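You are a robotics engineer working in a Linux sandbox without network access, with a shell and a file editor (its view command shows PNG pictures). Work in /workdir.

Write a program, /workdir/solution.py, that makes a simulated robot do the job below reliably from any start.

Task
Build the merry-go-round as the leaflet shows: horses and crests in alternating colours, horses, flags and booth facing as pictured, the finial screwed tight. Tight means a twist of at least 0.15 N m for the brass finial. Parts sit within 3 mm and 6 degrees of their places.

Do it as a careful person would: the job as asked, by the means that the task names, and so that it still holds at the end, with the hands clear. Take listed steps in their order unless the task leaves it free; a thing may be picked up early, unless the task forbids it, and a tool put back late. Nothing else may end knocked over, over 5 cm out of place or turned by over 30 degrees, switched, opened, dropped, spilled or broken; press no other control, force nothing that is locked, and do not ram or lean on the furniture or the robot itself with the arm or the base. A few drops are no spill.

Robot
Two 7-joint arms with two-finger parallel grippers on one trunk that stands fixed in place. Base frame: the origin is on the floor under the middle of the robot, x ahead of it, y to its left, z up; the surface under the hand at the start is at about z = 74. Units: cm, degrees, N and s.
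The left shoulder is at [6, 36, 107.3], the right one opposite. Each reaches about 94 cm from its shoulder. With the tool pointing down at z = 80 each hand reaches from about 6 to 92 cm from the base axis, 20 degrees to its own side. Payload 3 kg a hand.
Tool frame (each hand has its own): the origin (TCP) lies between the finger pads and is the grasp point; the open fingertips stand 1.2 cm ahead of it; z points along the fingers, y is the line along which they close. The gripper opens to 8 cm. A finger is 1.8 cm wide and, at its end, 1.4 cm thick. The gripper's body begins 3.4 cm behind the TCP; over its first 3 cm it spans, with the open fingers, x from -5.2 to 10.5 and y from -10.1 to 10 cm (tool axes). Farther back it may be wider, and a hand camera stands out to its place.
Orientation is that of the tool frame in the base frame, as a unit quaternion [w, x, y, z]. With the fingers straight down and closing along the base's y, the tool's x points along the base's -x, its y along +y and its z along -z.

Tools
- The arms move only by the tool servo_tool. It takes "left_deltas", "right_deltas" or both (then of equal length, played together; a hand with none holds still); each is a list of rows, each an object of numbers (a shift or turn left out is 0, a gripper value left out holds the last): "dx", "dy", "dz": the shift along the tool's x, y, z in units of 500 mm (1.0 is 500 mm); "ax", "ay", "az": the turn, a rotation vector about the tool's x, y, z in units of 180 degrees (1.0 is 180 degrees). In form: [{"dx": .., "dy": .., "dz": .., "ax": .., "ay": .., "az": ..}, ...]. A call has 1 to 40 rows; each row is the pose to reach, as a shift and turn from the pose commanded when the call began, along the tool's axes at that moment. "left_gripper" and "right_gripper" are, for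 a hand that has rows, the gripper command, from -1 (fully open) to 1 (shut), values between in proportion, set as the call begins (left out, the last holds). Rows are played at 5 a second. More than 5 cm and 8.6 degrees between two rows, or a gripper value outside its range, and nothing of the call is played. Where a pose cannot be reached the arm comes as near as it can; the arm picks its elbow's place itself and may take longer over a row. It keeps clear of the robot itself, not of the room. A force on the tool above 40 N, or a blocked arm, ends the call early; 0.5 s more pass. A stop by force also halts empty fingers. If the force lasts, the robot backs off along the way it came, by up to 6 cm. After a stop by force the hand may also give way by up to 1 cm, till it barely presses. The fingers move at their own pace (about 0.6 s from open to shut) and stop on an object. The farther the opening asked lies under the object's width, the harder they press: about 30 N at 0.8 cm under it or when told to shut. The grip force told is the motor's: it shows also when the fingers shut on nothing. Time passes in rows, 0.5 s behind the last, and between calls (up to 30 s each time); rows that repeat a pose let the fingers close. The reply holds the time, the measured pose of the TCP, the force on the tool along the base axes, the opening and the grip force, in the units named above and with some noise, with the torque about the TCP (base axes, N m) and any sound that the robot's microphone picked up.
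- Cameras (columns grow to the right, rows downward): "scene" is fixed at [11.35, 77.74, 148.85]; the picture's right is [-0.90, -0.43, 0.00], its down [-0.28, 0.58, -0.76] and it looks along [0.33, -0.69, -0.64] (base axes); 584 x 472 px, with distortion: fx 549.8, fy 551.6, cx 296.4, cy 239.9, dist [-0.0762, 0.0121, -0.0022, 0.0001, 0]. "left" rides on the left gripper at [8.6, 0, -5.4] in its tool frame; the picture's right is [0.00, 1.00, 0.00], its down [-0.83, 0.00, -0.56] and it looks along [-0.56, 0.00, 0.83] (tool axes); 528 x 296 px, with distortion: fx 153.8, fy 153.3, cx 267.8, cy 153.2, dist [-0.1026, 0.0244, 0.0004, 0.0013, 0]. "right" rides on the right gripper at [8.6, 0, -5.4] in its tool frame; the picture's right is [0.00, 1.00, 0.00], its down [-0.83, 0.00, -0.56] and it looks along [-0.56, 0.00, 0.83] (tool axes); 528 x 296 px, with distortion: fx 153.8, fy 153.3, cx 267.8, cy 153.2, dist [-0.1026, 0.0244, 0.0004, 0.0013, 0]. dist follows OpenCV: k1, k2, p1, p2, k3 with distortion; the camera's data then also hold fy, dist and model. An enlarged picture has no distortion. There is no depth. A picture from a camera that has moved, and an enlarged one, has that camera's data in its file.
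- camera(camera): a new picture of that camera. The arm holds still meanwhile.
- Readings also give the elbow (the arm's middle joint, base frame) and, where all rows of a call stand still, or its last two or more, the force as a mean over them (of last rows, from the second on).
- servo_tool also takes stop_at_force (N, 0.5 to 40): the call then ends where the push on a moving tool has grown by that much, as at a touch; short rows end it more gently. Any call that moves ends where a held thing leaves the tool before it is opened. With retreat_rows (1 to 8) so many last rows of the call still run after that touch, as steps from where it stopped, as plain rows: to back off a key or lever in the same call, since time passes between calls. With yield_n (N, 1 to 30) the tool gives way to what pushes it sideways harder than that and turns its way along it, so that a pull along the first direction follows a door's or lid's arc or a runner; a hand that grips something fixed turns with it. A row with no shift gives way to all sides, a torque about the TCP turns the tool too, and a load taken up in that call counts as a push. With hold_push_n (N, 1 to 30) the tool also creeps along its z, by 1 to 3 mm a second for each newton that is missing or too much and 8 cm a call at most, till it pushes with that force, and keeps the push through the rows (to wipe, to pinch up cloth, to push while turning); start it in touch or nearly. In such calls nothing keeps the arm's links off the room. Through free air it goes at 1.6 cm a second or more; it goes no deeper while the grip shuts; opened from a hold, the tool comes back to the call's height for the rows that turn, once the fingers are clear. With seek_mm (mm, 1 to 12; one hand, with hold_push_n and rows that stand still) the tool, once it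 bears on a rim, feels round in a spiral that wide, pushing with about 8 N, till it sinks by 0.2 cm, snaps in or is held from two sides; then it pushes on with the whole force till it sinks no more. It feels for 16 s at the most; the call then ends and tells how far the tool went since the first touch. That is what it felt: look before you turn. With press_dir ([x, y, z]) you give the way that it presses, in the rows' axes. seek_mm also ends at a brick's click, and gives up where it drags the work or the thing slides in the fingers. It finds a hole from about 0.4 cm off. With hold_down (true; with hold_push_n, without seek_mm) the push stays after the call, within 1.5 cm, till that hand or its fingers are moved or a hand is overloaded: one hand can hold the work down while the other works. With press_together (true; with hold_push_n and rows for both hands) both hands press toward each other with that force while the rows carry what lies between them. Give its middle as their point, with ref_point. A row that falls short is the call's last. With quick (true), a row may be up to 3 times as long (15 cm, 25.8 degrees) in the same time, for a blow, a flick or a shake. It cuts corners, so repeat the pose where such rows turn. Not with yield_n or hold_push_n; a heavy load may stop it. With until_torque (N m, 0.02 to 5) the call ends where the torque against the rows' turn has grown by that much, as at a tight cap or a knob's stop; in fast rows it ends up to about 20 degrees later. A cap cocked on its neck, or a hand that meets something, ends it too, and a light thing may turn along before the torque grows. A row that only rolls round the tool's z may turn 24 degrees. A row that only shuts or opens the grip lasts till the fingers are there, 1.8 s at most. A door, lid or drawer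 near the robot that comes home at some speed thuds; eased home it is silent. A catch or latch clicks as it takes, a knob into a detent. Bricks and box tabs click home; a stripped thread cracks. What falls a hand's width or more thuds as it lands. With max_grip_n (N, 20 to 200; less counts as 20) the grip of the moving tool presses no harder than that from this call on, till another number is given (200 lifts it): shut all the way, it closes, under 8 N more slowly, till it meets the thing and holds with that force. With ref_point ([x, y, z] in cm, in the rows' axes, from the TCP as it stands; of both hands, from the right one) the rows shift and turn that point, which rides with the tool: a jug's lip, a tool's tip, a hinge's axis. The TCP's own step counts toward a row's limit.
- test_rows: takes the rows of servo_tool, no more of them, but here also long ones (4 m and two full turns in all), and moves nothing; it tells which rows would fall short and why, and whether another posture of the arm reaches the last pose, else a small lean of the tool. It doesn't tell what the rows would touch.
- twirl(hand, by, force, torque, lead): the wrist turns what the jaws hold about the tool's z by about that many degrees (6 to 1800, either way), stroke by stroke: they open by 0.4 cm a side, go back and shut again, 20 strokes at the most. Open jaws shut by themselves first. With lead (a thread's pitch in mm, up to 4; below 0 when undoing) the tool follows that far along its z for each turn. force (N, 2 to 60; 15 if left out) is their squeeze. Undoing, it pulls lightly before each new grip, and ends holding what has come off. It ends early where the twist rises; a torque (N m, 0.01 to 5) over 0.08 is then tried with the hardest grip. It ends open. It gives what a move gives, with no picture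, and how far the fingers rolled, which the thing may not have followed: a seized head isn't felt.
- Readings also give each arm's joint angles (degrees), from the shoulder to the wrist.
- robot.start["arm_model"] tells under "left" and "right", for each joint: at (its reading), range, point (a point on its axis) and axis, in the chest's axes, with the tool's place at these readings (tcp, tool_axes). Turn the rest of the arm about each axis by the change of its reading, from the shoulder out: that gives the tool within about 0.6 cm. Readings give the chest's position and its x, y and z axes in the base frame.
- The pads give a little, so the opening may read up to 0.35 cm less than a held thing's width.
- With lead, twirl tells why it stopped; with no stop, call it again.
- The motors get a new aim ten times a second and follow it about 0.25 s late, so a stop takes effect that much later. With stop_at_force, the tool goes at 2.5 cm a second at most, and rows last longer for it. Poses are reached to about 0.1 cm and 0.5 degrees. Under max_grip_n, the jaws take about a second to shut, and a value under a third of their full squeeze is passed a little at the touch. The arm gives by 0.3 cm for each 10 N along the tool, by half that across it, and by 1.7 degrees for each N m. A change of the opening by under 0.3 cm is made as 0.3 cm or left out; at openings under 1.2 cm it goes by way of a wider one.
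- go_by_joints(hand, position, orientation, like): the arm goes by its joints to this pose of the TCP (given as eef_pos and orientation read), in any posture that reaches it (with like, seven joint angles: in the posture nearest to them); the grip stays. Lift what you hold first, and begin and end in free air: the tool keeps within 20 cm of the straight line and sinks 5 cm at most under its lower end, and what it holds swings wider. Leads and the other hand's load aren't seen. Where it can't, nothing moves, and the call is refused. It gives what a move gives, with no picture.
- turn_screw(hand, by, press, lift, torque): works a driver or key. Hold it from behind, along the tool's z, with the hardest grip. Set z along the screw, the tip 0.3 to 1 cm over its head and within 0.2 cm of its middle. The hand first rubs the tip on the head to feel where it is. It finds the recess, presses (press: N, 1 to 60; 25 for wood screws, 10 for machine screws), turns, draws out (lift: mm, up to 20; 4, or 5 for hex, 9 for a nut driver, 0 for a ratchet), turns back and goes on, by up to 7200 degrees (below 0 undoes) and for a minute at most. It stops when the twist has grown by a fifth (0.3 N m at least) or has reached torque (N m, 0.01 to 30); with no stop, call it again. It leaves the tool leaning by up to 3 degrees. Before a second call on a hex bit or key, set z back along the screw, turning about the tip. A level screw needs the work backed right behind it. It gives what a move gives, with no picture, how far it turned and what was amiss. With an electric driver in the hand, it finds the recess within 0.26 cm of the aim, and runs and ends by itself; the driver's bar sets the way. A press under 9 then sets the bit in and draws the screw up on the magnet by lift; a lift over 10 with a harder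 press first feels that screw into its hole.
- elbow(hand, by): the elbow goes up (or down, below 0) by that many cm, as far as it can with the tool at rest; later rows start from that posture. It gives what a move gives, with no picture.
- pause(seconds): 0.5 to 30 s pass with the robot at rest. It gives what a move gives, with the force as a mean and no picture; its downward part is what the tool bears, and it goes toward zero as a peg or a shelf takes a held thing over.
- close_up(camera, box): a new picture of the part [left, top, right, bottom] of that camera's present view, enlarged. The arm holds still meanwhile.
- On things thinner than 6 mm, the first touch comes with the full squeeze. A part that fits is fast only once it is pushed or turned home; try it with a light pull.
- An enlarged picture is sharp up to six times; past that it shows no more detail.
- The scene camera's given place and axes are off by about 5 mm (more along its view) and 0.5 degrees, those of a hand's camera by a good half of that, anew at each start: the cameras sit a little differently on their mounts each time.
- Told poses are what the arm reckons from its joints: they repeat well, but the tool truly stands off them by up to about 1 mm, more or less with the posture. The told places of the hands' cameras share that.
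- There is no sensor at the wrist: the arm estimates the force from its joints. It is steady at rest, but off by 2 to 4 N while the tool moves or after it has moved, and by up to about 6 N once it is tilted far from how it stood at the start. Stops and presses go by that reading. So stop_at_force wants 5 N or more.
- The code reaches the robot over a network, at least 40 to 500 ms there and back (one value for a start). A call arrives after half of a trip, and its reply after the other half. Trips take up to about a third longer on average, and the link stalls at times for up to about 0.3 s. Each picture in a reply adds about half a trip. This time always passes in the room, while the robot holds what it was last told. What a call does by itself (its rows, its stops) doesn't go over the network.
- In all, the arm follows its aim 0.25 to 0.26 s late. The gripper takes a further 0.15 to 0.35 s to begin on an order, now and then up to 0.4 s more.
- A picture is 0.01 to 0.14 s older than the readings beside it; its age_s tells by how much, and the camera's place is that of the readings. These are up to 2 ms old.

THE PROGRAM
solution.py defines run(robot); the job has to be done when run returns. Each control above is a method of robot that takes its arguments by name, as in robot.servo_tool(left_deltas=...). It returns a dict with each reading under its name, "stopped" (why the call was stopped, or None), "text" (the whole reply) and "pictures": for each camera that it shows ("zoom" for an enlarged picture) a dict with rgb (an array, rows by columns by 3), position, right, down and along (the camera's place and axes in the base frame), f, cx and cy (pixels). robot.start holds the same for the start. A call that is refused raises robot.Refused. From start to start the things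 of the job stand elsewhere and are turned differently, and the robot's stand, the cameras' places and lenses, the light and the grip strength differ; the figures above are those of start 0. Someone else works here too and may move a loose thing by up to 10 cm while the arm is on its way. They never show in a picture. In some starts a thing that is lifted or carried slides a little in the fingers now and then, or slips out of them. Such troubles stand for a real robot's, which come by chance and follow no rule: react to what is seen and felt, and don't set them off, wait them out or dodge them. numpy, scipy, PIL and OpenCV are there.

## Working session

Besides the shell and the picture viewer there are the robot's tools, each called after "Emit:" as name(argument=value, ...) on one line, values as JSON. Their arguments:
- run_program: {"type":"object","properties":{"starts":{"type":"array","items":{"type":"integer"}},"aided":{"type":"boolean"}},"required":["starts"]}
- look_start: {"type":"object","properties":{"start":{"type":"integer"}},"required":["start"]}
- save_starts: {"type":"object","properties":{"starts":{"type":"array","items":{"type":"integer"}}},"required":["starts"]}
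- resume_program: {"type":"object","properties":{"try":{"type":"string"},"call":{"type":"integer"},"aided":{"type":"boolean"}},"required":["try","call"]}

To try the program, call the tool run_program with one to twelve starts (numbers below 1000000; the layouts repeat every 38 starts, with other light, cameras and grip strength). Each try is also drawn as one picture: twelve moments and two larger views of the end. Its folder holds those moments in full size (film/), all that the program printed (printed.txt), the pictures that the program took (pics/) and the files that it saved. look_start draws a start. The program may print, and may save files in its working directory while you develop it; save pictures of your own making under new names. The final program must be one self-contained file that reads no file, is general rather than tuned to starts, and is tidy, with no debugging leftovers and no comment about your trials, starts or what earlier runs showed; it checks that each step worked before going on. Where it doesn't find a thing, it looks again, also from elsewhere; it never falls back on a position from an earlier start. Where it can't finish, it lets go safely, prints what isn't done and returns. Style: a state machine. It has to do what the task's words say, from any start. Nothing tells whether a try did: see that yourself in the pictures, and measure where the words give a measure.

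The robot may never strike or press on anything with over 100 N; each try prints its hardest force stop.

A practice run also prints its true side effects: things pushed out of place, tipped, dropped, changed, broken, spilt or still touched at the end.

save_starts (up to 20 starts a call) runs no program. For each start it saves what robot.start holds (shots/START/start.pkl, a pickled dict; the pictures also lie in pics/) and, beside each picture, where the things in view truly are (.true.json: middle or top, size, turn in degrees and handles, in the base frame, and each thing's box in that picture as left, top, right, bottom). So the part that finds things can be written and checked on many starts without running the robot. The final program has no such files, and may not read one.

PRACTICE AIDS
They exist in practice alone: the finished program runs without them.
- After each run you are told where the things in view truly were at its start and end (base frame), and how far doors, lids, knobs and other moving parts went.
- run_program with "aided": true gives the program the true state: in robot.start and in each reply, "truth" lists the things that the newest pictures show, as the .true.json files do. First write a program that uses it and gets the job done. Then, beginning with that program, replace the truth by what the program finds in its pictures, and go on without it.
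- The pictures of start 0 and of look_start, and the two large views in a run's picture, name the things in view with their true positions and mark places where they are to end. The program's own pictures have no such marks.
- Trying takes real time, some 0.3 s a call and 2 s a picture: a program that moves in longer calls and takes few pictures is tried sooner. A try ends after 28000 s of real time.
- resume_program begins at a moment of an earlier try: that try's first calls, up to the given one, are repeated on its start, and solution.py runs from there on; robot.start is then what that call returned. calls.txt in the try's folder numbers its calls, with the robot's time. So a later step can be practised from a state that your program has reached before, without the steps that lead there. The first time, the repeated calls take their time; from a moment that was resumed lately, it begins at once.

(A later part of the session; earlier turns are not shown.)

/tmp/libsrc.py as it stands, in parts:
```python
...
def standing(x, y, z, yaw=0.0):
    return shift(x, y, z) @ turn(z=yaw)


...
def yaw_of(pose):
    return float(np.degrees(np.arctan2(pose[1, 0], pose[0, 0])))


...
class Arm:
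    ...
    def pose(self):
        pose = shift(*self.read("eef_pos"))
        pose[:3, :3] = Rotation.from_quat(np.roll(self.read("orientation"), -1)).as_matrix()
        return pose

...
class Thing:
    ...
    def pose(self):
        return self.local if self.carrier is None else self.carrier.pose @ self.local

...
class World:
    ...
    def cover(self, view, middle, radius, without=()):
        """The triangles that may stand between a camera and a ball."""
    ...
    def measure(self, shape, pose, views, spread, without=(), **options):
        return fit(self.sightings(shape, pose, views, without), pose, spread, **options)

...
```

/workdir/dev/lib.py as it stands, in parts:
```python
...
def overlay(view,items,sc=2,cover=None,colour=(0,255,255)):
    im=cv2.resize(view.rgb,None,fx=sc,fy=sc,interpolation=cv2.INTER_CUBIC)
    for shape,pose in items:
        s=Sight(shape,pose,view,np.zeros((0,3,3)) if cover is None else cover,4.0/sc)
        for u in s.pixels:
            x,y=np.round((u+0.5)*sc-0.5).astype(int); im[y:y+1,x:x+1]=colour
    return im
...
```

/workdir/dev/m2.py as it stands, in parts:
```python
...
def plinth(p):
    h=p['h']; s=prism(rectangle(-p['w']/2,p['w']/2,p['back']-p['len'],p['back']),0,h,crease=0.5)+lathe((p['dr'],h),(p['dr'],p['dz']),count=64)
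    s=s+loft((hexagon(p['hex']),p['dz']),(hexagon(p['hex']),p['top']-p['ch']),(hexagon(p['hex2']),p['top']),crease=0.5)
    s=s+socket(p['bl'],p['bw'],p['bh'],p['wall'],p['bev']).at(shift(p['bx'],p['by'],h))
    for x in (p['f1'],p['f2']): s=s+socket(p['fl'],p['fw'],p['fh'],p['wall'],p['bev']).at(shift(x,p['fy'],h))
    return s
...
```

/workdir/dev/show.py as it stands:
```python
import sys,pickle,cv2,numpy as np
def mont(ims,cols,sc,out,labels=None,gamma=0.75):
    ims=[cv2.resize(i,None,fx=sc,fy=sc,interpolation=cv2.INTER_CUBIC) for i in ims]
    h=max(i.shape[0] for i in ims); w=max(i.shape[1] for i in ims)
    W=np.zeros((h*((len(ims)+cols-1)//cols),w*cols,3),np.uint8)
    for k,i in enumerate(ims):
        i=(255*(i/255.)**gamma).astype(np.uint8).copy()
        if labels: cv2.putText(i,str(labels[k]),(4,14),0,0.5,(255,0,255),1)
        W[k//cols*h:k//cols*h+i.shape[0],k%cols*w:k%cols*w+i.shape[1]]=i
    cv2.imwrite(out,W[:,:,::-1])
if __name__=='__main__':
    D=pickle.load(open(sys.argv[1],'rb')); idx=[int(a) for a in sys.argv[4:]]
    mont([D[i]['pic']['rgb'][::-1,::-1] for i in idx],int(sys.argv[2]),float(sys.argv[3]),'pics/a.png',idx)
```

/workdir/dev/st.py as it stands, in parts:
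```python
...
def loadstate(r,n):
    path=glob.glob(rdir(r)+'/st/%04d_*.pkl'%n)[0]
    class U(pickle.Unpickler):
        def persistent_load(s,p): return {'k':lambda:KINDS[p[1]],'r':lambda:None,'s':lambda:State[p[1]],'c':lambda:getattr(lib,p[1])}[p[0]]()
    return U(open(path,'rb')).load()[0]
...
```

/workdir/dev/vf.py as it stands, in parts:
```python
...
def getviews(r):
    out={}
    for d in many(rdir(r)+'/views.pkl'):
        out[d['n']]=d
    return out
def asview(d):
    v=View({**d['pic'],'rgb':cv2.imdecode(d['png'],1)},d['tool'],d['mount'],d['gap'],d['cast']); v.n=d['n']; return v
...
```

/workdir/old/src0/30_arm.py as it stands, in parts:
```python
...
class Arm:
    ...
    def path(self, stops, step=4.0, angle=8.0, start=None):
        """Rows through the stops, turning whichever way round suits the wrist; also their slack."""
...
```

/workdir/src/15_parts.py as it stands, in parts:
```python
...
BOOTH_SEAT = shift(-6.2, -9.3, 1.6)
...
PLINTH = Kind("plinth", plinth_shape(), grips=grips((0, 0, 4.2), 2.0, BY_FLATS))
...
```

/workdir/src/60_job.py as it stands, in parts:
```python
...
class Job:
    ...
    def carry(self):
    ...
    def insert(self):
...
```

```bash
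cd /workdir; cat dev/st.py dev/lib.py dev/vf.py dev/sl.py; ls runs
```

```text
import sys; sys.path.insert(0,'/workdir/dev')
import lib; from vf import *
def loadstate(r,n):
    path=glob.glob(rdir(r)+'/st/%04d_*.pkl'%n)[0]
    class U(pickle.Unpickler):
        def persistent_load(s,p): return {'k':lambda:KINDS[p[1]],'r':lambda:None,'s':lambda:State[p[1]],'c':lambda:getattr(lib,p[1])}[p[0]]()
    return U(open(path,'rb')).load()[0]
def why(job,room,tool,gap):
    out=[]
    for t in job.world.things+['clutter']:
        w=World(job.world.table); w.things=job.world.all_of(MAT)
        if t=='clutter': w.clutter=job.world.clutter
        else: w.things=w.things+[t]
        try: c=Room(w).of_hand(tool,gap)
        except Exception: continue
        if c<0.6: out.append((t if t=='clutter' else t.kind.name,round(c,2)))
    return out
def show(m,t):
    if m is None: return 'NONE %.0fs'%(time.time()-t)
    return '%s %s%s y%.0f>%.0f l%.0f>%.0f c%.1f %.0fs'%(m.thing.kind.name,m.arm.name[0],'' if m.posture is None else '@%d'%m.posture[0],wrap(yaw_of(m.pick)-180),wrap(yaw_of(m.place)-180),180-tilt_of(m.pick),180-tilt_of(m.place),m.cost,time.time()-t)
def dryrun(job,quiet=False):
    W=job.world; out=[]
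    def goto(m):
        a=m.arm
        if m.posture is not None: a.aim=rest_pose(a); j=m.posture
        else: j=a.joints
        p=Path([a.aim],[j]).on_to(a.chain,raised(m.pick,10),m.pick,raised(m.pick,10),raised(m.place,10),m.place,drawn_back(m.place,6))
        for o in job.arms.values():
            o.aim=rest_pose(o); o.readings[o.name+'_joint angles']=rest_postures(o)[0]
        if p: a.aim=p.poses[-1]; a.readings[a.name+'_joint angles']=p.postures[-1]
    pl=job.plinth.thing
    if job.seats[0].thing is None and abs(wrap(yaw_of(pl.pose)+90))>15:
        t=time.time(); P=Planner(W,job.arms.values(),[]); m=P.choose([pl],P.facing_places(pl)); 
        if not quiet or m is None: out.append(show(m,t))
        if m: goto(m); pl.pose=m.seat.pose
    for seat in job.seats:
        for k in range(4):
            if seat.thing is not None: break
            t=time.time(); P=Planner(W,job.arms.values(),[])
            th=[x for x in W.all_of(seat.kind) if x.carrier is None]
            m=P.move_to(seat,th)
            if not quiet or m is None or m.seat is not seat or m.cost>3.5 or time.time()-t>8: out.append(('' if m is None or m.seat is seat else 'REST%d '%tilt_of(m.seat.pose))+(seat.kind.name+' ' if m is None else '')+show(m,t))
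            if m is not None: goto(m)
            if m is None or m.seat is seat or k==3:
                x=m.thing if m else th[0] if th else W.add(seat.kind,seat.pose); x.pose=seat.pose; x.pass_to(seat.base.thing); seat.thing=x
            else: m.thing.pose=m.seat.pose if tilt_of(m.seat.pose)>45 else standing(*m.seat.pose[:2,3],W.level(m.seat.pose[:3,3]),yaw_of(m.seat.pose))
    return out
import glob,pickle,sys,json,time
src=''.join(open(f).read() for f in sorted(glob.glob('/workdir/src/*.py')))
open('/tmp/libsrc.py','w').write(src)
exec(compile(src,'/tmp/libsrc.py','exec'))
np.set_printoptions(precision=2,suppress=True,linewidth=200)
sys.path.insert(0,'/workdir/dev')
from show import mont
NOM=shift(8.6,0,-5.4)@turn(y=-34.2)@turn(z=90)
def campose(c):
    T=np.eye(4); M=np.c_[c['right'],c['down'],c['along']]; u,_,v=np.linalg.svd(M); T[:3,:3]=u@v; T[:3,3]=c['position']; return T
def M7():
    p=pickle.load(open('/workdir/data/plinth_final.pkl','rb'))
    return {h:NOM@twist(np.array([p[f'm{h}{i}'] for i in range(6)])) for h in ('left','right')}
def mkview(d,mount=None):
    if 'tool' in d: tool=d['tool'].copy()
    else:
        tool=campose(d['pic'])@inv(NOM); tool[:3,3]=d['p']
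    return View(d['pic'],tool,MOUNT if mount is None else mount,d['gap'])
def overlay(view,items,sc=2,cover=None,colour=(0,255,255)):
    im=cv2.resize(view.rgb,None,fx=sc,fy=sc,interpolation=cv2.INTER_CUBIC)
    for shape,pose in items:
        s=Sight(shape,pose,view,np.zeros((0,3,3)) if cover is None else cover,4.0/sc)
        for u in s.pixels:
            x,y=np.round((u+0.5)*sc-0.5).astype(int); im[y:y+1,x:x+1]=colour
    return im
class FakeRobot:
    def __init__(s,n): s.start=pickle.load(open(f'/workdir/shots/{n}/start.pkl','rb'))
def truth(n):
    out=[]
    for c in ('scene','left','right'):
        for t in json.load(open(f'/workdir/shots/{n}/pics/000_{c}.true.json'))['things']:
            if not any(u['centre']==t['centre'] for u in out): out.append(t)
    return out
def rundir(run):
    return glob.glob(f'/workdir/runs/{run[0]:03d}_start{run[1]}')[0] if isinstance(run,tuple) else glob.glob(f'/workdir/runs/{run:03d}_*')[0]
def loadviews(run):
    d=rundir(run); out=[]
    for r in pickle.load(open(d+'/views.pkl','rb')):
        v=View({**r['pic'],'rgb':cv2.imdecode(r['png'],1)},r['tool'],r['mount'],r['gap'],r.get('cast',(0,0))); v.hand=r['hand']; v.joints=r['joints']; out.append(v)
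    return out
"""view fits: python dev/vf.py RUN n1 n2 ... ; suffix r = raw, b = before pose"""
import sys; sys.path.insert(0,'/workdir/dev')
from lib import *
KINDS={k.name:k for k in [MAT,LEAFLET,HORSE_HOLDER,CREST_HOLDER,FLAG_HOLDER,PLINTH,PLATFORM,DECK,CANOPY,COLUMN,*HORSES,*CRESTS,FINIAL,BOOTH,FLAG]}
def many(path):
    with open(path,'rb') as f:
        while True:
            try: yield pickle.load(f)
            except EOFError: return
def rdir(r): return glob.glob('/workdir/runs/'+r+'*')[0] if not glob.glob('/workdir/runs/'+r) else '/workdir/runs/'+r
def getviews(r):
    out={}
    for d in many(rdir(r)+'/views.pkl'):
        out[d['n']]=d
    return out
def asview(d):
    v=View({**d['pic'],'rgb':cv2.imdecode(d['png'],1)},d['tool'],d['mount'],d['gap'],d['cast']); v.n=d['n']; return v
if __name__=='__main__':
    V=getviews(sys.argv[1]); F=list(many(rdir(sys.argv[1])+'/fits.pkl')); ims=[]
    for a in sys.argv[2:]:
        n=int(a.rstrip('rb')); v=asview(V[n]); fs=[f for f in F if n in f['views']]; items=[]
        if fs and not a.endswith('r'):
            items=[(KINDS[k].shape,p) for k,p,_ in fs[-1]['world'] if k not in('mat','leaflet')]
        cover=np.concatenate([carry(p,s.triangles) for s,p in items]+[carry(v.tool,hand_triangles(v.gap))])
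        ims.append(overlay(v,items,1.5,cover)[::-1,::-1])
    mont(ims,2 if len(ims)>1 else 1,1,'/workdir/pics/a.png',sys.argv[2:])
"""short log: python dev/sl.py RUNGLOB [v]"""
import sys,re,glob
for d in sorted(glob.glob('/workdir/runs/'+sys.argv[1]+'*')):
    print('==',d.split('/')[-1]); out=''; state=''
    for l in open(d+'/log.txt'):
        l=l.rstrip(); w=l.split()
        if not w: continue
        if re.match(r'[A-Z_]+ call',l):
            state=w[0]
            if state=='APPROACH':
                if out: print(out)
                m=re.match(r'APPROACH call (\d+) real (\d+) (.*) (left|right) (seat|REST) at \[(.*)\] yaws (\S+) (\S+) leans (\S+) (\S+)',l)
                out='#%s %s %s%s y%s>%s'%(m[1],m[3],m[4][0],' REST' if m[5]=='REST' else '',m[7],m[8])+(' l%s>%s'%(m[9],m[10]) if max(float(m[9]),float(m[10]))>3 else '')+':'
            elif state not in('PLAN','GRASP','CARRY','ALIGN','INSERT','RELEASE','CHECK','FIND_PLINTH','SURVEY','CALIBRATE'): out+=' '+state
            continue
        if w[0]=='fit':
            m=re.search(r'fit (.*?) +v\[(.*?)\] s(\S+) e (\S+) p (\S+) n +(\d+)( BAD)? d (\[.*?\]|None)',l)
            dd=[float(x) for x in m[8].strip('[]').split()] if m[8]!='None' else [0]*6
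            big=max(map(abs,dd[:3]))>0.2 or max(map(abs,dd[3:]))>2.5
            t=re.search(r'TRUE err \[(.*?)\] yaw (\S+)',l); off=t and (max(abs(float(x)) for x in t[1].split())>0.2 or abs(float(t[2]))>2)
            if m[1]!='leaflet' and (float(m[4])<0.66 or big or off): out+=' [%s %s v%s e%s p%s%s%s%s]'%(state[:3],m[1].split()[-1],m[2].split(',')[-1].strip(),m[4],m[5],m[7] or '',' d'+re.sub(' +',' ',m[8]) if big else '',' TRUE '+re.sub(' +',' ',t[1])+' y'+t[2] if off else '')
        elif w[0]=='gather':
            a,b=w[-2].split('/')
            if a!=b or state=='SEARCH': out+=' {%s %s}'%(w[-3],w[-2])
        elif w[0][0]=='#':
            if 'STOP' in l: out+=' <%s %s STOP %s>'%(state[:3],w[0],l.split('STOP')[1][:int(sys.argv[2]) if len(sys.argv)>2 else 14].strip())
            elif 'REFUSED' in l: out+=' <'+l.strip()[:200]+'>'
            elif re.search('sound|thud|heard',l): out+=' <%s sound>'%w[0]
        elif w[0]=='NO': out+=' <%s no route>'%state[:3]
        elif 'tilt' in l and l.startswith('       '):
            m=re.search(r'tilt (\d+)',l)
            if int(m[1])>3 or state=='SEARCH': out+=' (%s)'%re.sub(' +',' ',l.split('TRUE')[0].strip())
        else: out+='\n'+l[:200]
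    print(out)
003_start7
004_start3
005_start3
006_start3
007_start7
008_start7
009_start1
010_start1
011_start0
011_start11
011_start13
011_start15
011_start17
011_start18
011_start20
011_start24
011_start35
011_start6
012_start1
013_start1
014_start1
015_start1
```

```bash
cd /workdir; python dev/sl.py 015; grep -n "APPROACH\|twirl" runs/015_start1/log.txt | cut -c1-420; sed -n '/APPROACH call 41[0-9]/,$p' runs/015_start1/log.txt | cut -c1-200; python dev/vf.py 015 421 425 433 435
```

```text
== 015_start1
#293 teal crest r REST y2>4: [ALI holder v303 e0.60 p0.00] [ALI holder v305 e0.59 p0.00] [CHE holder v310 e0.63 p0.00]
#310 teal crest r y-86>27:
#327 canopy l y10>-3: <CAR no route>
#347 finial r REST y-27>3: [GRA finial v352 e0.60 p0.66] [CHE finial v365 e0.65 p0.61 d[ 0.26 0.1 0.04 -0.35 -0.02 1.45]]
#365 finial r REST y95>0 l53>35: [APP finial v367 e0.58 p0.57] [CAR finial v373 e0.63 p0.73] [CAR finial v373 e0.64 p0.72] [ALI finial v375 e0.52 p0.67] [ALI finial v375 e0.74 p0.70 d[-0.21 -0. 0.19 0.09 2.5 -0.29]]
#382 finial r y0>-3: [APP finial v384 e0.65 p0.92 d[-0.16 -0.02 0.03 0.22 -0.4 2.84]] [ALI finial v392 e0.65 p0.80] [ALI plinth v392 e0.62 p0.84] [ALI plinth v394 e0.60 p0.81] <INS #396 STOP stopped in ro> SCREW [CHE plinth v400 e0.51 p0.88] [CHE canopy v400 e0.62 p0.79] [CHE finial v400 e0.65 p0.71 d[-0.4 -0.19 -0.33 1.23 -2.17 91.28]]
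#400 booth r REST y93>-90:
#419 booth r y-1>-4 l25>25: [APP booth v421 e0.84 p0.73 d[ -0.04 -0.03 0.05 0.08 -1.17 179.99]]
#421 booth r y180>-4 l25>25: [ALI plinth v433 e0.56 p0.46] [ALI plinth v435 e0.48 p0.45] <INS #437 STOP stopped in ro> [ALI plinth v439 e0.52 p0.43] [ALI plinth v441 e0.51 p0.42] <INS #443 STOP stopped in ro> [ALI plinth v445 e0.52 p0.42] [ALI plinth v447 e0.52 p0.41] <INS #449 STOP stopped in ro> FINISH
2:APPROACH call 293 real 1 teal crest right REST at [ 75.55 -18.88  76.2 ] yaws 2 4 leans 0 0 cost 2.32 None
30:APPROACH call 310 real 22 teal crest right seat at [ 57.1  -19.97  76.27] yaws -86 27 leans 1 1 cost 1.12 None
61:APPROACH call 327 real 51 canopy left seat at [52.47 19.27 76.28] yaws 10 -3 leans 0 0 cost 1.13 None
93:APPROACH call 347 real 85 finial right REST at [ 44.23 -36.96  75.2 ] yaws -27 3 leans 2 2 cost 10.63 None
119:APPROACH call 365 real 112 finial right REST at [ 70.87 -34.79  76.17] yaws 95 0 leans 53 35 cost 4.11 None
146:APPROACH call 382 real 136 finial right seat at [ 73.51 -34.71  76.31] yaws 0 -3 leans 0 0 cost 1.48 None
171:  #397 twirl r rows 0 t 811 pos [65.13 -2.22 91.15] F [-0.2  2.  -0.8] gap 4.03 J [ 46  34 -19  97  12  50 118]  fingers rolled: 990.0 strokes: 7
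180:APPROACH call 400 real 246 booth right REST at [ 53.23 -34.13  77.05] yaws 93 -90 leans 0 0 cost 3.91 None
207:APPROACH call 419 real 274 booth right seat at [ 70.62 -34.92  77.02] yaws -1 -4 leans 25 25 cost 2.55 None
211:APPROACH call 421 real 278 booth right seat at [ 70.65 -34.89  77.07] yaws 180 -4 leans 25 25 cost 3.20 None
APPROACH call 419 real 274 booth right seat at [ 70.62 -34.92  77.02] yaws -1 -4 leans 25 25 cost 2.55 None
  #420 servo_tool r rows 19 t 864 pos [ 67.89 -34.93  82.73] F [0.7 0.1 0.3] gap 4.55 J [  9  31  -3 126  34  -2 -26]  
    fit booth       v[421] s0.60 e 0.84 p 0.73 n  273 d [ -0.04  -0.03   0.05   0.08  -1.17 179.99]  0.4s
PLAN call 421 real 276
APPROACH call 421 real 278 booth right seat at [ 70.65 -34.89  77.07] yaws 180 -4 leans 25 25 cost 3.20 None
  #422 servo_tool r rows 24 t 871 pos [ 72.85 -34.87  84.76] F [-0.8  1.  -0.4] gap 4.55 J [ -20   57   30   69  -16   84 -153]  
  #423 servo_tool r rows 5 t 872 pos [ 73.34 -34.85  82.75] F [-1.7  0.6 -1.2] gap 4.55 J [ -17   61   29   63  -23   88 -168]  
    fit booth       v[424] s0.60 e 0.83 p 0.93 n  331 d [-0.13  0.01 -0.03 -0.08 -0.84  0.02]  0.3s
GRASP call 424 real 282
  #425 servo_tool r rows 17 t 877 pos [ 70.69 -34.86  77.27] F [ 0.6  1.3 -0.3] gap 4.55 J [ -19   60   29   74  -25   77 -166]  
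    fit booth       v[426] s0.20 e 0.78 p 0.53 n  332 d [-0.02 -0.02  0.01 -0.02 -0.12 -0.36]  0.2s
  #427 servo_tool r rows 3 t 879 pos [ 70.69 -34.86  77.27] F [ 0.5  1.4 -0.3] gap 2.55 J [ -19   60   29   74  -25   77 -166]  
CARRY call 427 real 285
  #428 servo_tool r rows 7 t 880 pos [ 70.67 -34.85  78.51] F [-2.3 -0.2 -1.1] gap 2.55 J [ -19   58   29   75  -24   78 -166]  
  #429 servo_tool r rows 5 t 882 pos [ 70.69 -34.86  80.31] F [-0.2  0.6 -1. ] gap 2.55 J [ -20   57   30   76  -24   79 -166]  
    fit booth       v[430] s0.08 e 0.80 p 0.52 n  317 d [-0.01 -0.01 -0.    0.09  0.14 -0.26]  0.2s
  #431 servo_tool r rows 27 t 889 pos [47.94  0.7  81.85] F [ 1.4  0.6 -1.4] gap 2.55 J [ 85  34 -32 132  61   0 -16]  
  #432 servo_tool r rows 8 t 891 pos [56.46  4.82 81.82] F [-0.1  0.7 -1. ] gap 2.55 J [ 93  55 -51 113  53  21  18]  
ALIGN call 432 real 297
    fit booth       v[433] s0.08 e 0.77 p 0.54 n  196 d [ 0.02 -0.01  0.01 -0.06  0.51  0.04]  0.1s
    fit plinth      v[433] s0.20 e 0.56 p 0.46 n 1211 d [ 0.09  0.06 -0.19  0.19 -0.6   1.37] TRUE err [ 0.01  0.07 -0.11] yaw 0.5 tilt 0 2.2s
  #434 servo_tool r rows 7 t 896 pos [56.44  4.58 79.67] F [ 0.1  1.3 -2. ] gap 2.55 J [ 91  56 -48 112  54  18  16]  
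    fit booth       v[435] s0.08 e 0.72 p 0.50 n  227 d [ 0.02 -0.01 -0.   -0.08  0.41  0.26]  0.2s
    fit plinth      v[435] s0.20 e 0.48 p 0.45 n 1075 d [-0.03  0.05  0.02 -0.03  0.34  0.07] TRUE err [ 0.06  0.08 -0.08] yaw 0.5 tilt 0 1.1s
  #436 servo_tool r rows 2 t 898 pos [56.45  4.55 79.41] F [ 0.8 -0.1 -1.7] gap 2.55 J [ 91  57 -47 112  54  17  16]  
INSERT call 436 real 306
  #437 servo_tool r rows 12 t 900 pos [56.35  4.61 79.04] F [-1.9  0.3  0.3] gap 2.55 J [ 91  57 -47 112  54  17  16] STOP stopped in row 7 (right hand): the force on the tool changed by as much as wa
  #438 servo_tool r rows 6 t 902 pos [56.61  4.41 80.64] F [ 1.1  1.9 -1. ] gap 2.55 J [ 91  55 -48 113  53  18  15]  
ALIGN call 438 real 311
    fit booth       v[439] s0.08 e 0.71 p 0.42 n  214 d [ 0.01 -0.   -0.   -0.04  0.03  0.13]  0.2s
    fit plinth      v[439] s0.20 e 0.52 p 0.43 n 1150 d [ 0.04  0.01  0.01  0.11 -0.23 -0.11] TRUE err [ 0.06  0.05 -0.07] yaw 0.4 tilt 0 1.9s
  #440 servo_tool r rows 4 t 906 pos [56.47  4.61 79.73] F [-0.1  1.4 -0.7] gap 2.55 J [ 91  56 -47 112  53  18  16]  
    fit booth       v[441] s0.08 e 0.72 p 0.55 n  229 d [ 0.02 -0.   -0.01  0.06  0.26 -0.09]  0.1s
    fit plinth      v[441] s0.20 e 0.51 p 0.42 n 1097 d [ 0.13  0.06 -0.11 -0.32  0.06 -0.31] TRUE err [ 0.13 -0.08 -0.17] yaw 0.1 tilt 0 1.3s
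  #442 servo_tool r rows 2 t 908 pos [56.64  4.53 79.39] F [-0.5  1.  -3. ] gap 2.55 J [ 91  57 -47 112  53  18  16]  
INSERT call 442 real 320
  #443 servo_tool r rows 12 t 910 pos [56.63  4.55 79.2 ] F [ 1.1 -0.1 -2.5] gap 2.55 J [ 91  57 -47 112  53  18  16] STOP stopped in row 6 (right hand): the force on the tool changed by as much as wa
  #444 servo_tool r rows 5 t 911 pos [56.64  4.36 80.57] F [ 1.   0.7 -1.6] gap 2.55 J [ 91  55 -48 113  52  18  16]  
ALIGN call 444 real 323
    fit booth       v[445] s0.08 e 0.68 p 0.43 n  215 d [-0.    0.    0.    0.02 -0.09  0.05]  0.1s
    fit plinth      v[445] s0.20 e 0.52 p 0.42 n 1151 d [-0.08 -0.07  0.09  0.39 -0.1  -0.09] TRUE err [ 0.05  0.01 -0.09] yaw 0.0 tilt 0 1.1s
  #446 servo_tool r rows 4 t 914 pos [56.58  4.45 79.66] F [ 2.7  0.6 -1.3] gap 2.55 J [ 91  56 -47 112  53  17  16]  
    fit booth       v[447] s0.08 e 0.71 p 0.50 n  227 d [-0.   -0.   -0.    0.02 -0.06  0.01]  0.1s
    fit plinth      v[447] s0.20 e 0.52 p 0.41 n 1084 d [ 0.05  0.05 -0.03 -0.12  0.03  0.09] TRUE err [ 0.1  -0.05 -0.11] yaw 0.1 tilt 0 1.0s
  #448 servo_tool r rows 2 t 916 pos [56.63  4.42 79.42] F [ 2.5  2.5 -0.7] gap 2.55 J [ 90  56 -46 112  53  17  16]  
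INSERT call 448 real 329
  #449 servo_tool r rows 12 t 918 pos [56.64  4.43 79.19] F [ 1.7  1.6 -0.2] gap 2.55 J [ 90  56 -46 112  53  17  16] STOP stopped in row 6 (right hand): the force on the tool changed by as much as wa
  #450 servo_tool r rows 5 t 920 pos [56.54  4.4  80.59] F [ 1.1  0.3 -1.3] gap 2.55 J [ 92  55 -48 113  52  18  17]  
FINISH call 450 real 333Traceback (most recent call last):
  File "/workdir/dev/vf.py", line 21, in <module>
    n=int(a.rstrip('rb')); v=asview(V[n]); fs=[f for f in F if n in f['views']]; items=[]
                                    ~^^^
KeyError: 425
```

```bash
cd /workdir; python dev/vf.py 015 424 433 435r 441; ls runs/015_start1 runs/015_start1/film | head -40
```

```text
runs/015_start1:
calls.txt
film
film.png
fits.pkl
log.txt
pics
printed.txt
solution.py
st
views.pkl

runs/015_start1/film:
00_420s.png
01_446s.png
02_503s.png
03_531s.png
04_561s.png
05_593s.png
06_667s.png
07_703s.png
08_741s.png
09_811s.png
10_900s.png
11_920s.png
```

View /workdir/pics/a.png

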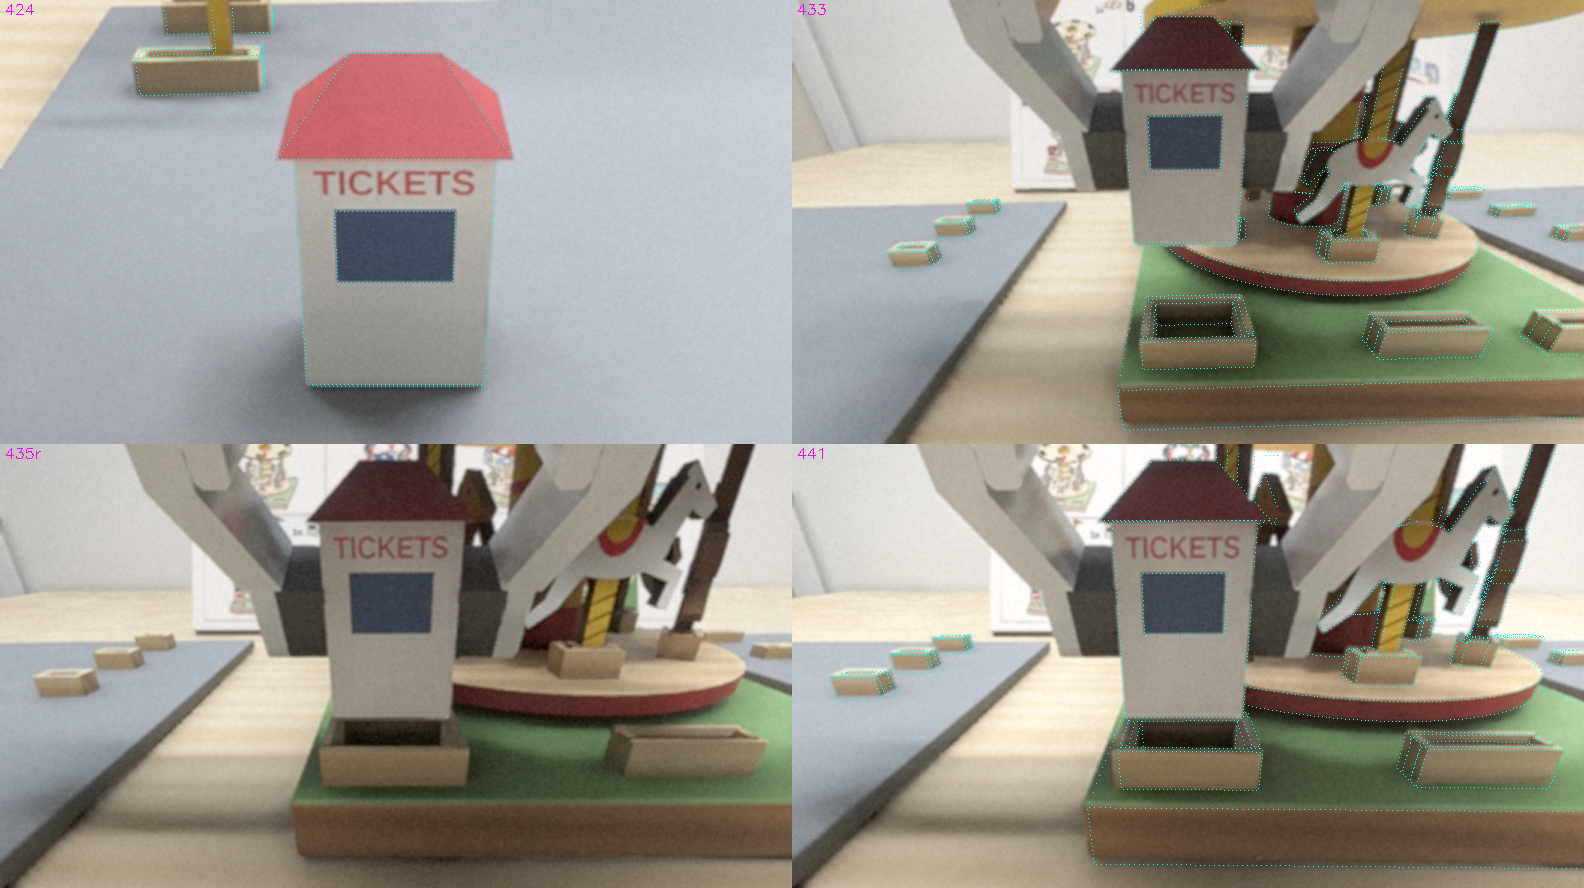

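View /workdir/runs/015_start1/film.png

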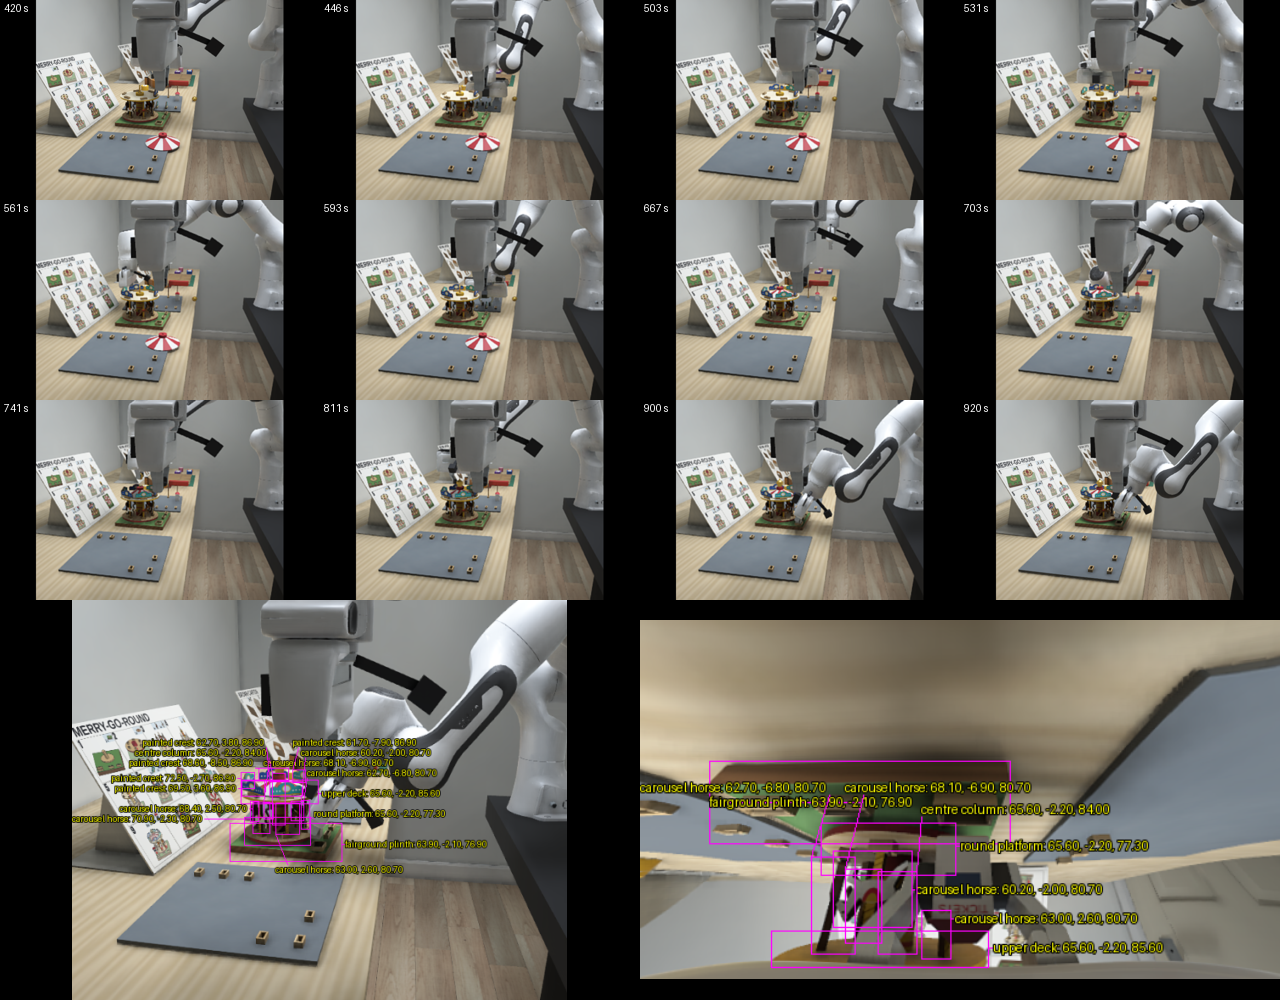

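```bash
cd /workdir; cat > dev/b1.py <<'E'
import sys; sys.path.insert(0,'/workdir/dev')
from st import *
V=getviews('015'); job=loadstate('015',432); W=job.world; pl=job.plinth.thing
print([ (t['name'],t['centre'],t['yaw']) for t in V[435]['truth'] if 'plinth' in t['name']], pl.middle, yaw_of(pl.pose), pl.pose[:3,3])
ims=[]
lv=standing(*pl.pose[:2,3],74,yaw_of(pl.pose))
for n in (433,435,439,441,445,447):
    v=asview(V[n])
    for sp in ((0.3,0.3,0.3,1,1,2),):
        f=W.measure(PLINTH.shape,lv,[v],sp,[pl],frame=lv,tries=6)
        print(n,'e %.2f'%f.edges,f.values,carry(f.pose,PLINTH.shape.middle),yaw_of(f.pose),'socket',(f.pose@BOOTH_SEAT)[:3,3])
    if n in(433,441): ims.append(overlay(v,[(PLINTH.shape,f.pose)],3,W.cover(v,pl.middle,15,[pl]))[::-1,::-1])
mont(ims,1,1,'/workdir/pics/a.png')
E
python dev/b1.py
```

```text
[('fairground plinth', [63.9, -2.1, 76.9], -93.0)] [63.87 -1.93 76.99] -93.91213818242964 [65.56 -2.03 74.08]
433 e 0.58 [ 0.09  0.01 -0.1  -0.33 -0.23  1.41] [63.87 -2.04 76.8 ] -92.50011439570805 socket [56.55  4.49 75.52]
435 e 0.59 [ 0.09  0.05 -0.04 -0.03  0.04  1.32] [63.9  -2.05 76.86] -92.59552689041128 socket [56.59  4.49 75.57]
439 e 0.59 [ 0.12  0.07  0.06  0.39 -0.46  1.2 ] [63.89 -2.06 76.95] -92.7171979634372 socket [56.61  4.49 75.55]
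441 e 0.60 [ 0.12  0.06  0.01  0.16 -0.09  1.25] [63.9  -2.07 76.9 ] -92.65835216816063 socket [56.6   4.47 75.57]
445 e 0.60 [ 0.13  0.04  0.05  0.36 -0.33  1.2 ] [63.86 -2.06 76.94] -92.71596118613863 socket [56.58  4.48 75.56]
447 e 0.62 [ 0.11  0.08  0.01  0.29 -0.11  1.22] [63.91 -2.06 76.9 ] -92.6875114249785 socket [56.62  4.49 75.55]
```

View /workdir/pics/a.png

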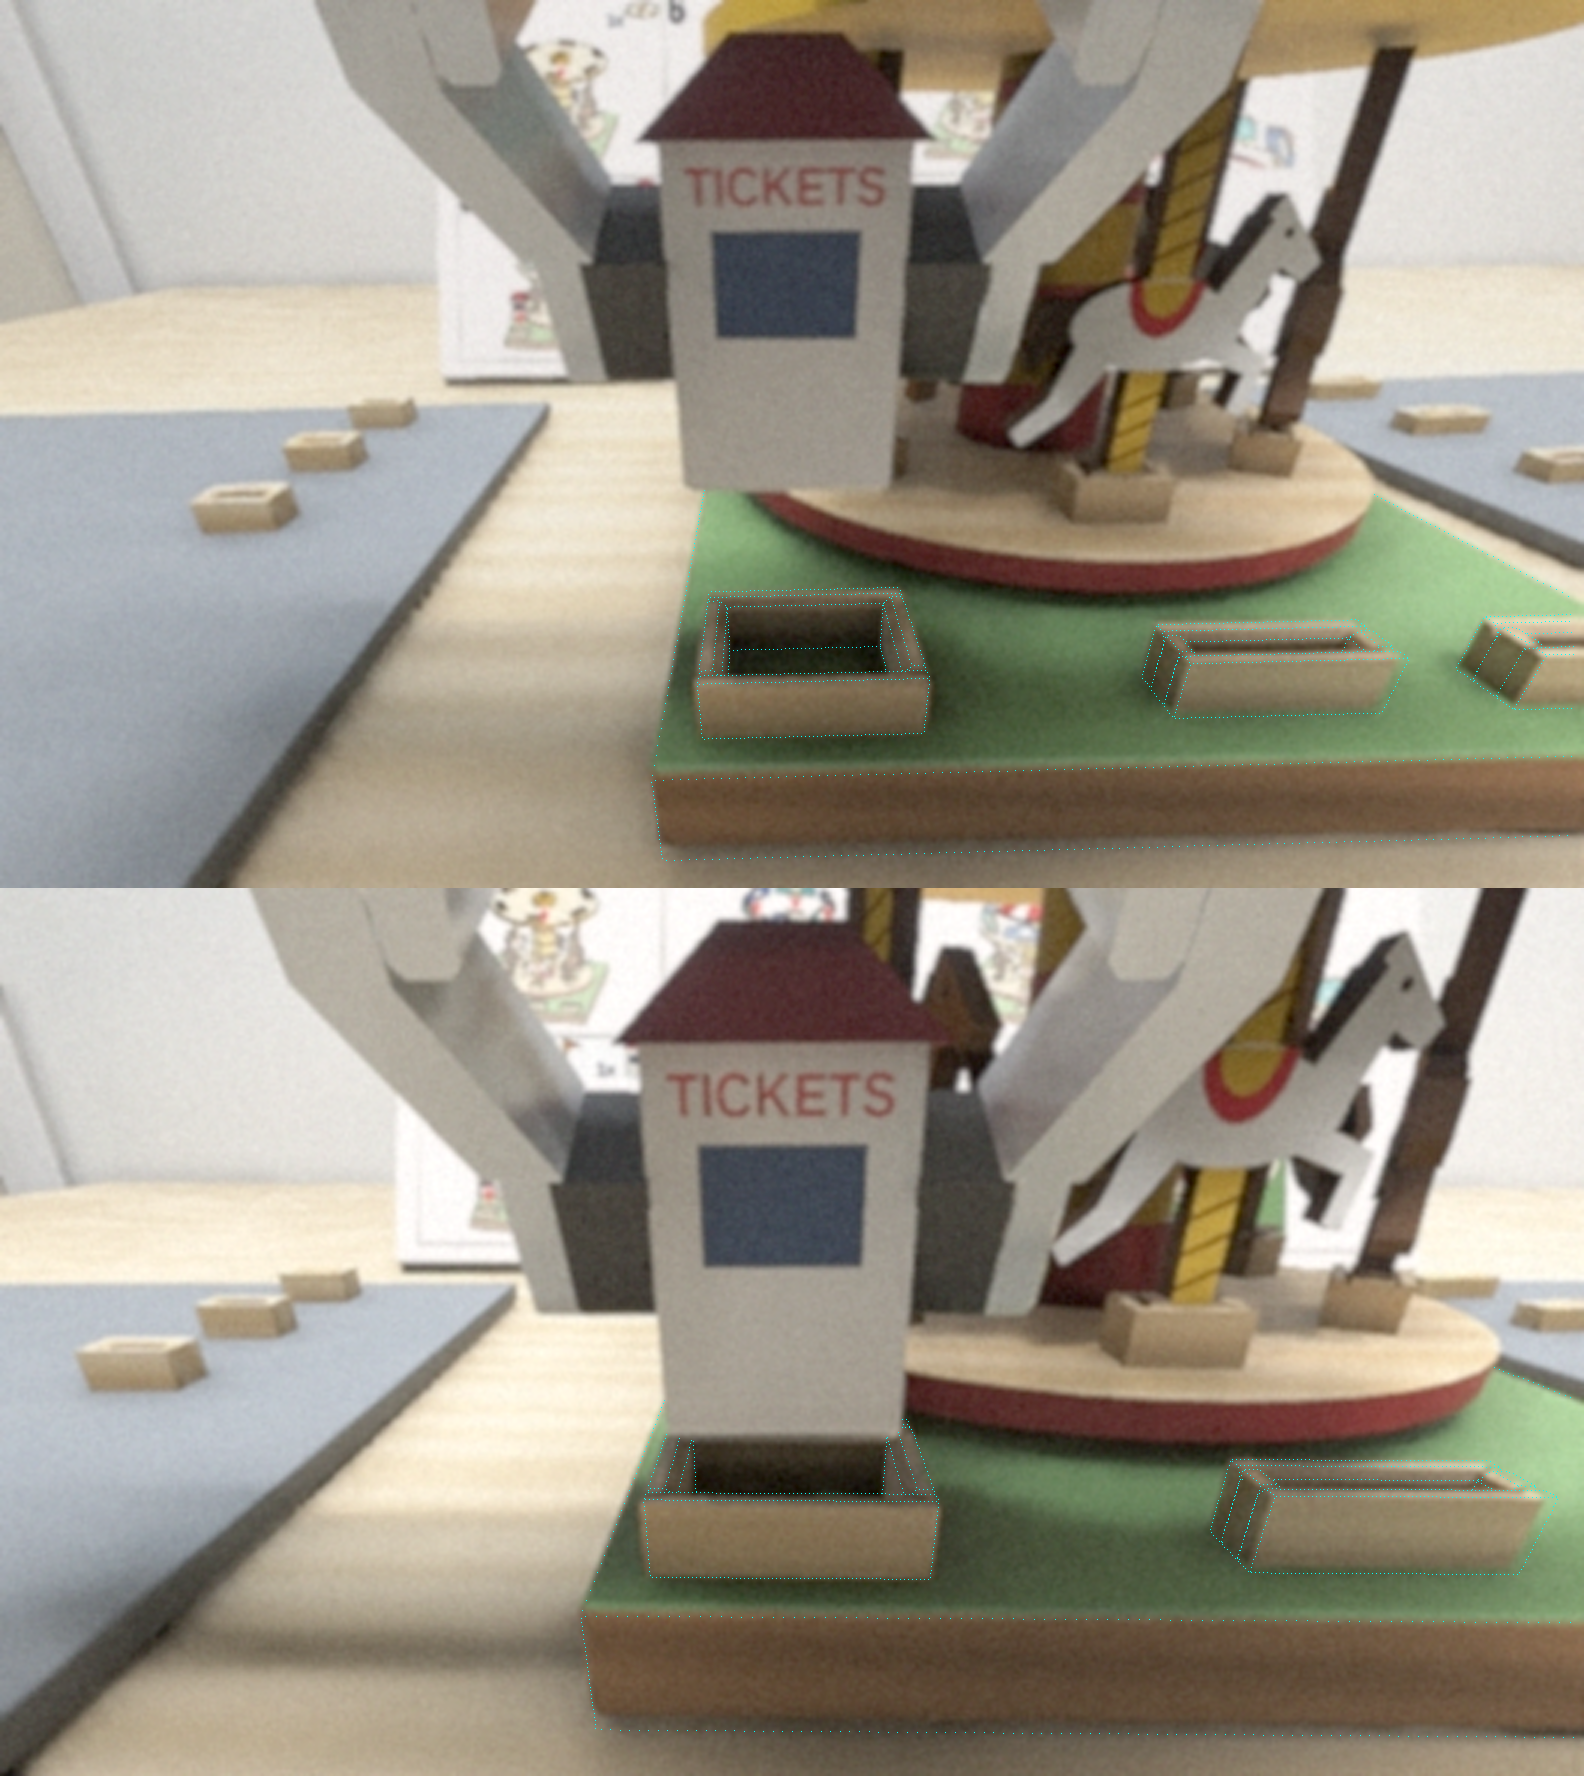

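```bash
cd /workdir; grep -l "def shapefit" -r . --include=*.py | head; ls old data; cat dev/m9.py | head -30; cat dev/show.py
```

```text
./old/lib0.py
data:
d7.pkl
d8.pkl
hues.pkl
plinth_cam.pkl
plinth_final.pkl
plinth_tcp.pkl
world0.pkl
world1.pkl
world11.pkl
world13.pkl
world15.pkl
world17.pkl
world18.pkl
world20.pkl
world24.pkl
world35.pkl
world6.pkl

old:
lib0.py
src0
src_0815
from m4 import *
def oval(x,z,a,b,n): 
    r=ring(1,n)*[a,b]+[x,z]; return np.r_[r,r[:1]]
HO=[(-0.45,0),(0.45,0),(0.6,0.15),(0.6,0.95),(0.3,0.95),(0.3,2.9),(0.97,3.02),(1.75,2.8),(1.63,2.1),(1.95,2.05),(2.07,3.05),(1.42,3.3),(1.5,3.65),(1.8,4.5),(2.2,4.3),(2.42,4.6),(1.58,5.6),(1.48,5.27),(1.33,5.3),(0.87,4.2),(0.3,4.33),(0.3,7.8),(-0.3,7.8),(-0.3,4.33),(-0.8,4.25),(-1.2,4.05),(-1.38,3.9),(-1.38,4.02),(-1.95,4.02),(-2.3,3.25),(-2.07,2.85),(-1.5,3.5),(-1.38,3.25),(-1.66,2.35),(-2.3,1.82),(-2.07,1.55),(-1.35,2.08),(-0.72,2.97),(-0.3,2.9),(-0.3,0.95),(-0.6,0.95),(-0.6,0.15)]
def pv(O): return {f'{c}v{i}_':O[i][j] for i in range(len(O)) for j,c in enumerate('uw')}
def ov(p,n): return np.array([[p[f'uv{i}_'],p[f'wv{i}_']] for i in range(n)])
def horse(p): return cut_out(ov(p,len(HO)),p['th'])+socket(1.24,0.64,p['sh'],.32,.125)
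fixedH=[f'uv{i}_' for i in (0,1,2,3,4,5,20,21,22,23,38,39,40,41)]+[f'wv{i}_' for i in (0,1,2,41)]
a,q=go('horse',D8[8:13],horse,dict(pv(HO),th=0.6,sh=0.9),fixedH,(48.1,36.7,74.7,-93),sg=0.04,stages=((8,5),(4,3,2,2)))
print(np.round(ov(q,len(HO)),2).tolist())
def flag(p):
    O=[(-1.1,0),(1.1,0),(p['fw'],.15),(p['fw'],p['fh']),(p['p1'],p['fh']),(p['p1'],p['z0']),(p['tip'],(p['z0']+p['z1'])/2),(p['p1'],p['z1']),(p['p1'],p['top']),(p['p0'],p['top']),(p['p0'],p['fh']),(-p['fw'],p['fh']),(-p['fw'],.15)]
    return cut_out(O,p['th'],[(p['p1'],p['z0']),(p['p1'],p['z1'])])+socket(p['sl'],0.44,p['sh'],.32,.125)
b,q=go('flag',[D7[i] for i in (61,62,63,64,65,66,67,69,70,71)],flag,dict(fw=1.25,fh=0.95,p0=-.93,p1=-.43,z0=5.2,z1=7,tip=2,top=7.2,th=.4,sl=2.54,sh=1.0),(),(45.3,-35.62,74.7,-88))
def booth(p):
    s=loft((centred(p['w']-2*p['c'],p['d']-2*p['c']),0),(centred(p['w'],p['d']),p['c']),(centred(p['w'],p['d']),p['h']))+loft((centred(p['rw'],p['rd']),p['h']),(centred(p['ridge'],0.02),p['top']),crease=.7)
    return s+painted(rectangle(-p['ww'],p['ww'],p['w0'],p['w1']),p['d']/2).at(turn(x=90))
c,q=go('booth',[D7[i] for i in (61,62,64,65,66,68,69,70)],booth,dict(w=2.6,d=2.0,c=.12,h=3.8,rw=3.0,rd=2.4,ridge=1.2,top=4.8,ww=.83,w0=1.8,w1=2.95),(),(44.96,-29.6,74.7,-90),posefree=dict(x=.3,y=.3,z=.03,yaw=5,rx=.3,ry=.3))
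def finial(p):
    return lathe((p['r0'],0),(p['r0'],p['z0']),count=24)+lathe((p['r1'],p['z0']),(p['r1'],p['z1']),count=32)+lathe((p['r2'],p['z1']),(p['r3'],2.3),(p['r4'],2.55),(p['r5'],p['z5']),count=24,crease=.5)+lathe((p['r5'],p['z5']),(p['r5'],p['z6']),(0.08,p['top']),count=12,crease=0)
d,q=go('finial',[D7[i] for i in (65,66,68,69,70,72)],finial,dict(r0=.9,z0=.9,r1=1.3,z1=1.9,r2=1.1,r3=.9,r4=.6,r5=.3,z5=2.65,z6=2.95,top=3.35),(),(50.08,-29.4,74.7,0),posefree=dict(x=.3,y=.3,z=.03,rx=.3,ry=.3))
mont([a[2],a[3],b[0],b[8],c[1],c[7],d[2],d[5]],2,1,'pics/a.png',gamma=1)
import sys,pickle,cv2,numpy as np
def mont(ims,cols,sc,out,labels=None,gamma=0.75):
    ims=[cv2.resize(i,None,fx=sc,fy=sc,interpolation=cv2.INTER_CUBIC) for i in ims]
    h=max(i.shape[0] for i in ims); w=max(i.shape[1] for i in ims)
    W=np.zeros((h*((len(ims)+cols-1)//cols),w*cols,3),np.uint8)
    for k,i in enumerate(ims):
        i=(255*(i/255.)**gamma).astype(np.uint8).copy()
        if labels: cv2.putText(i,str(labels[k]),(4,14),0,0.5,(255,0,255),1)
        W[k//cols*h:k//cols*h+i.shape[0],k%cols*w:k%cols*w+i.shape[1]]=i
    cv2.imwrite(out,W[:,:,::-1])
if __name__=='__main__':
    D=pickle.load(open(sys.argv[1],'rb')); idx=[int(a) for a in sys.argv[4:]]
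    mont([D[i]['pic']['rgb'][::-1,::-1] for i in idx],int(sys.argv[2]),float(sys.argv[3]),'pics/a.png',idx)
```

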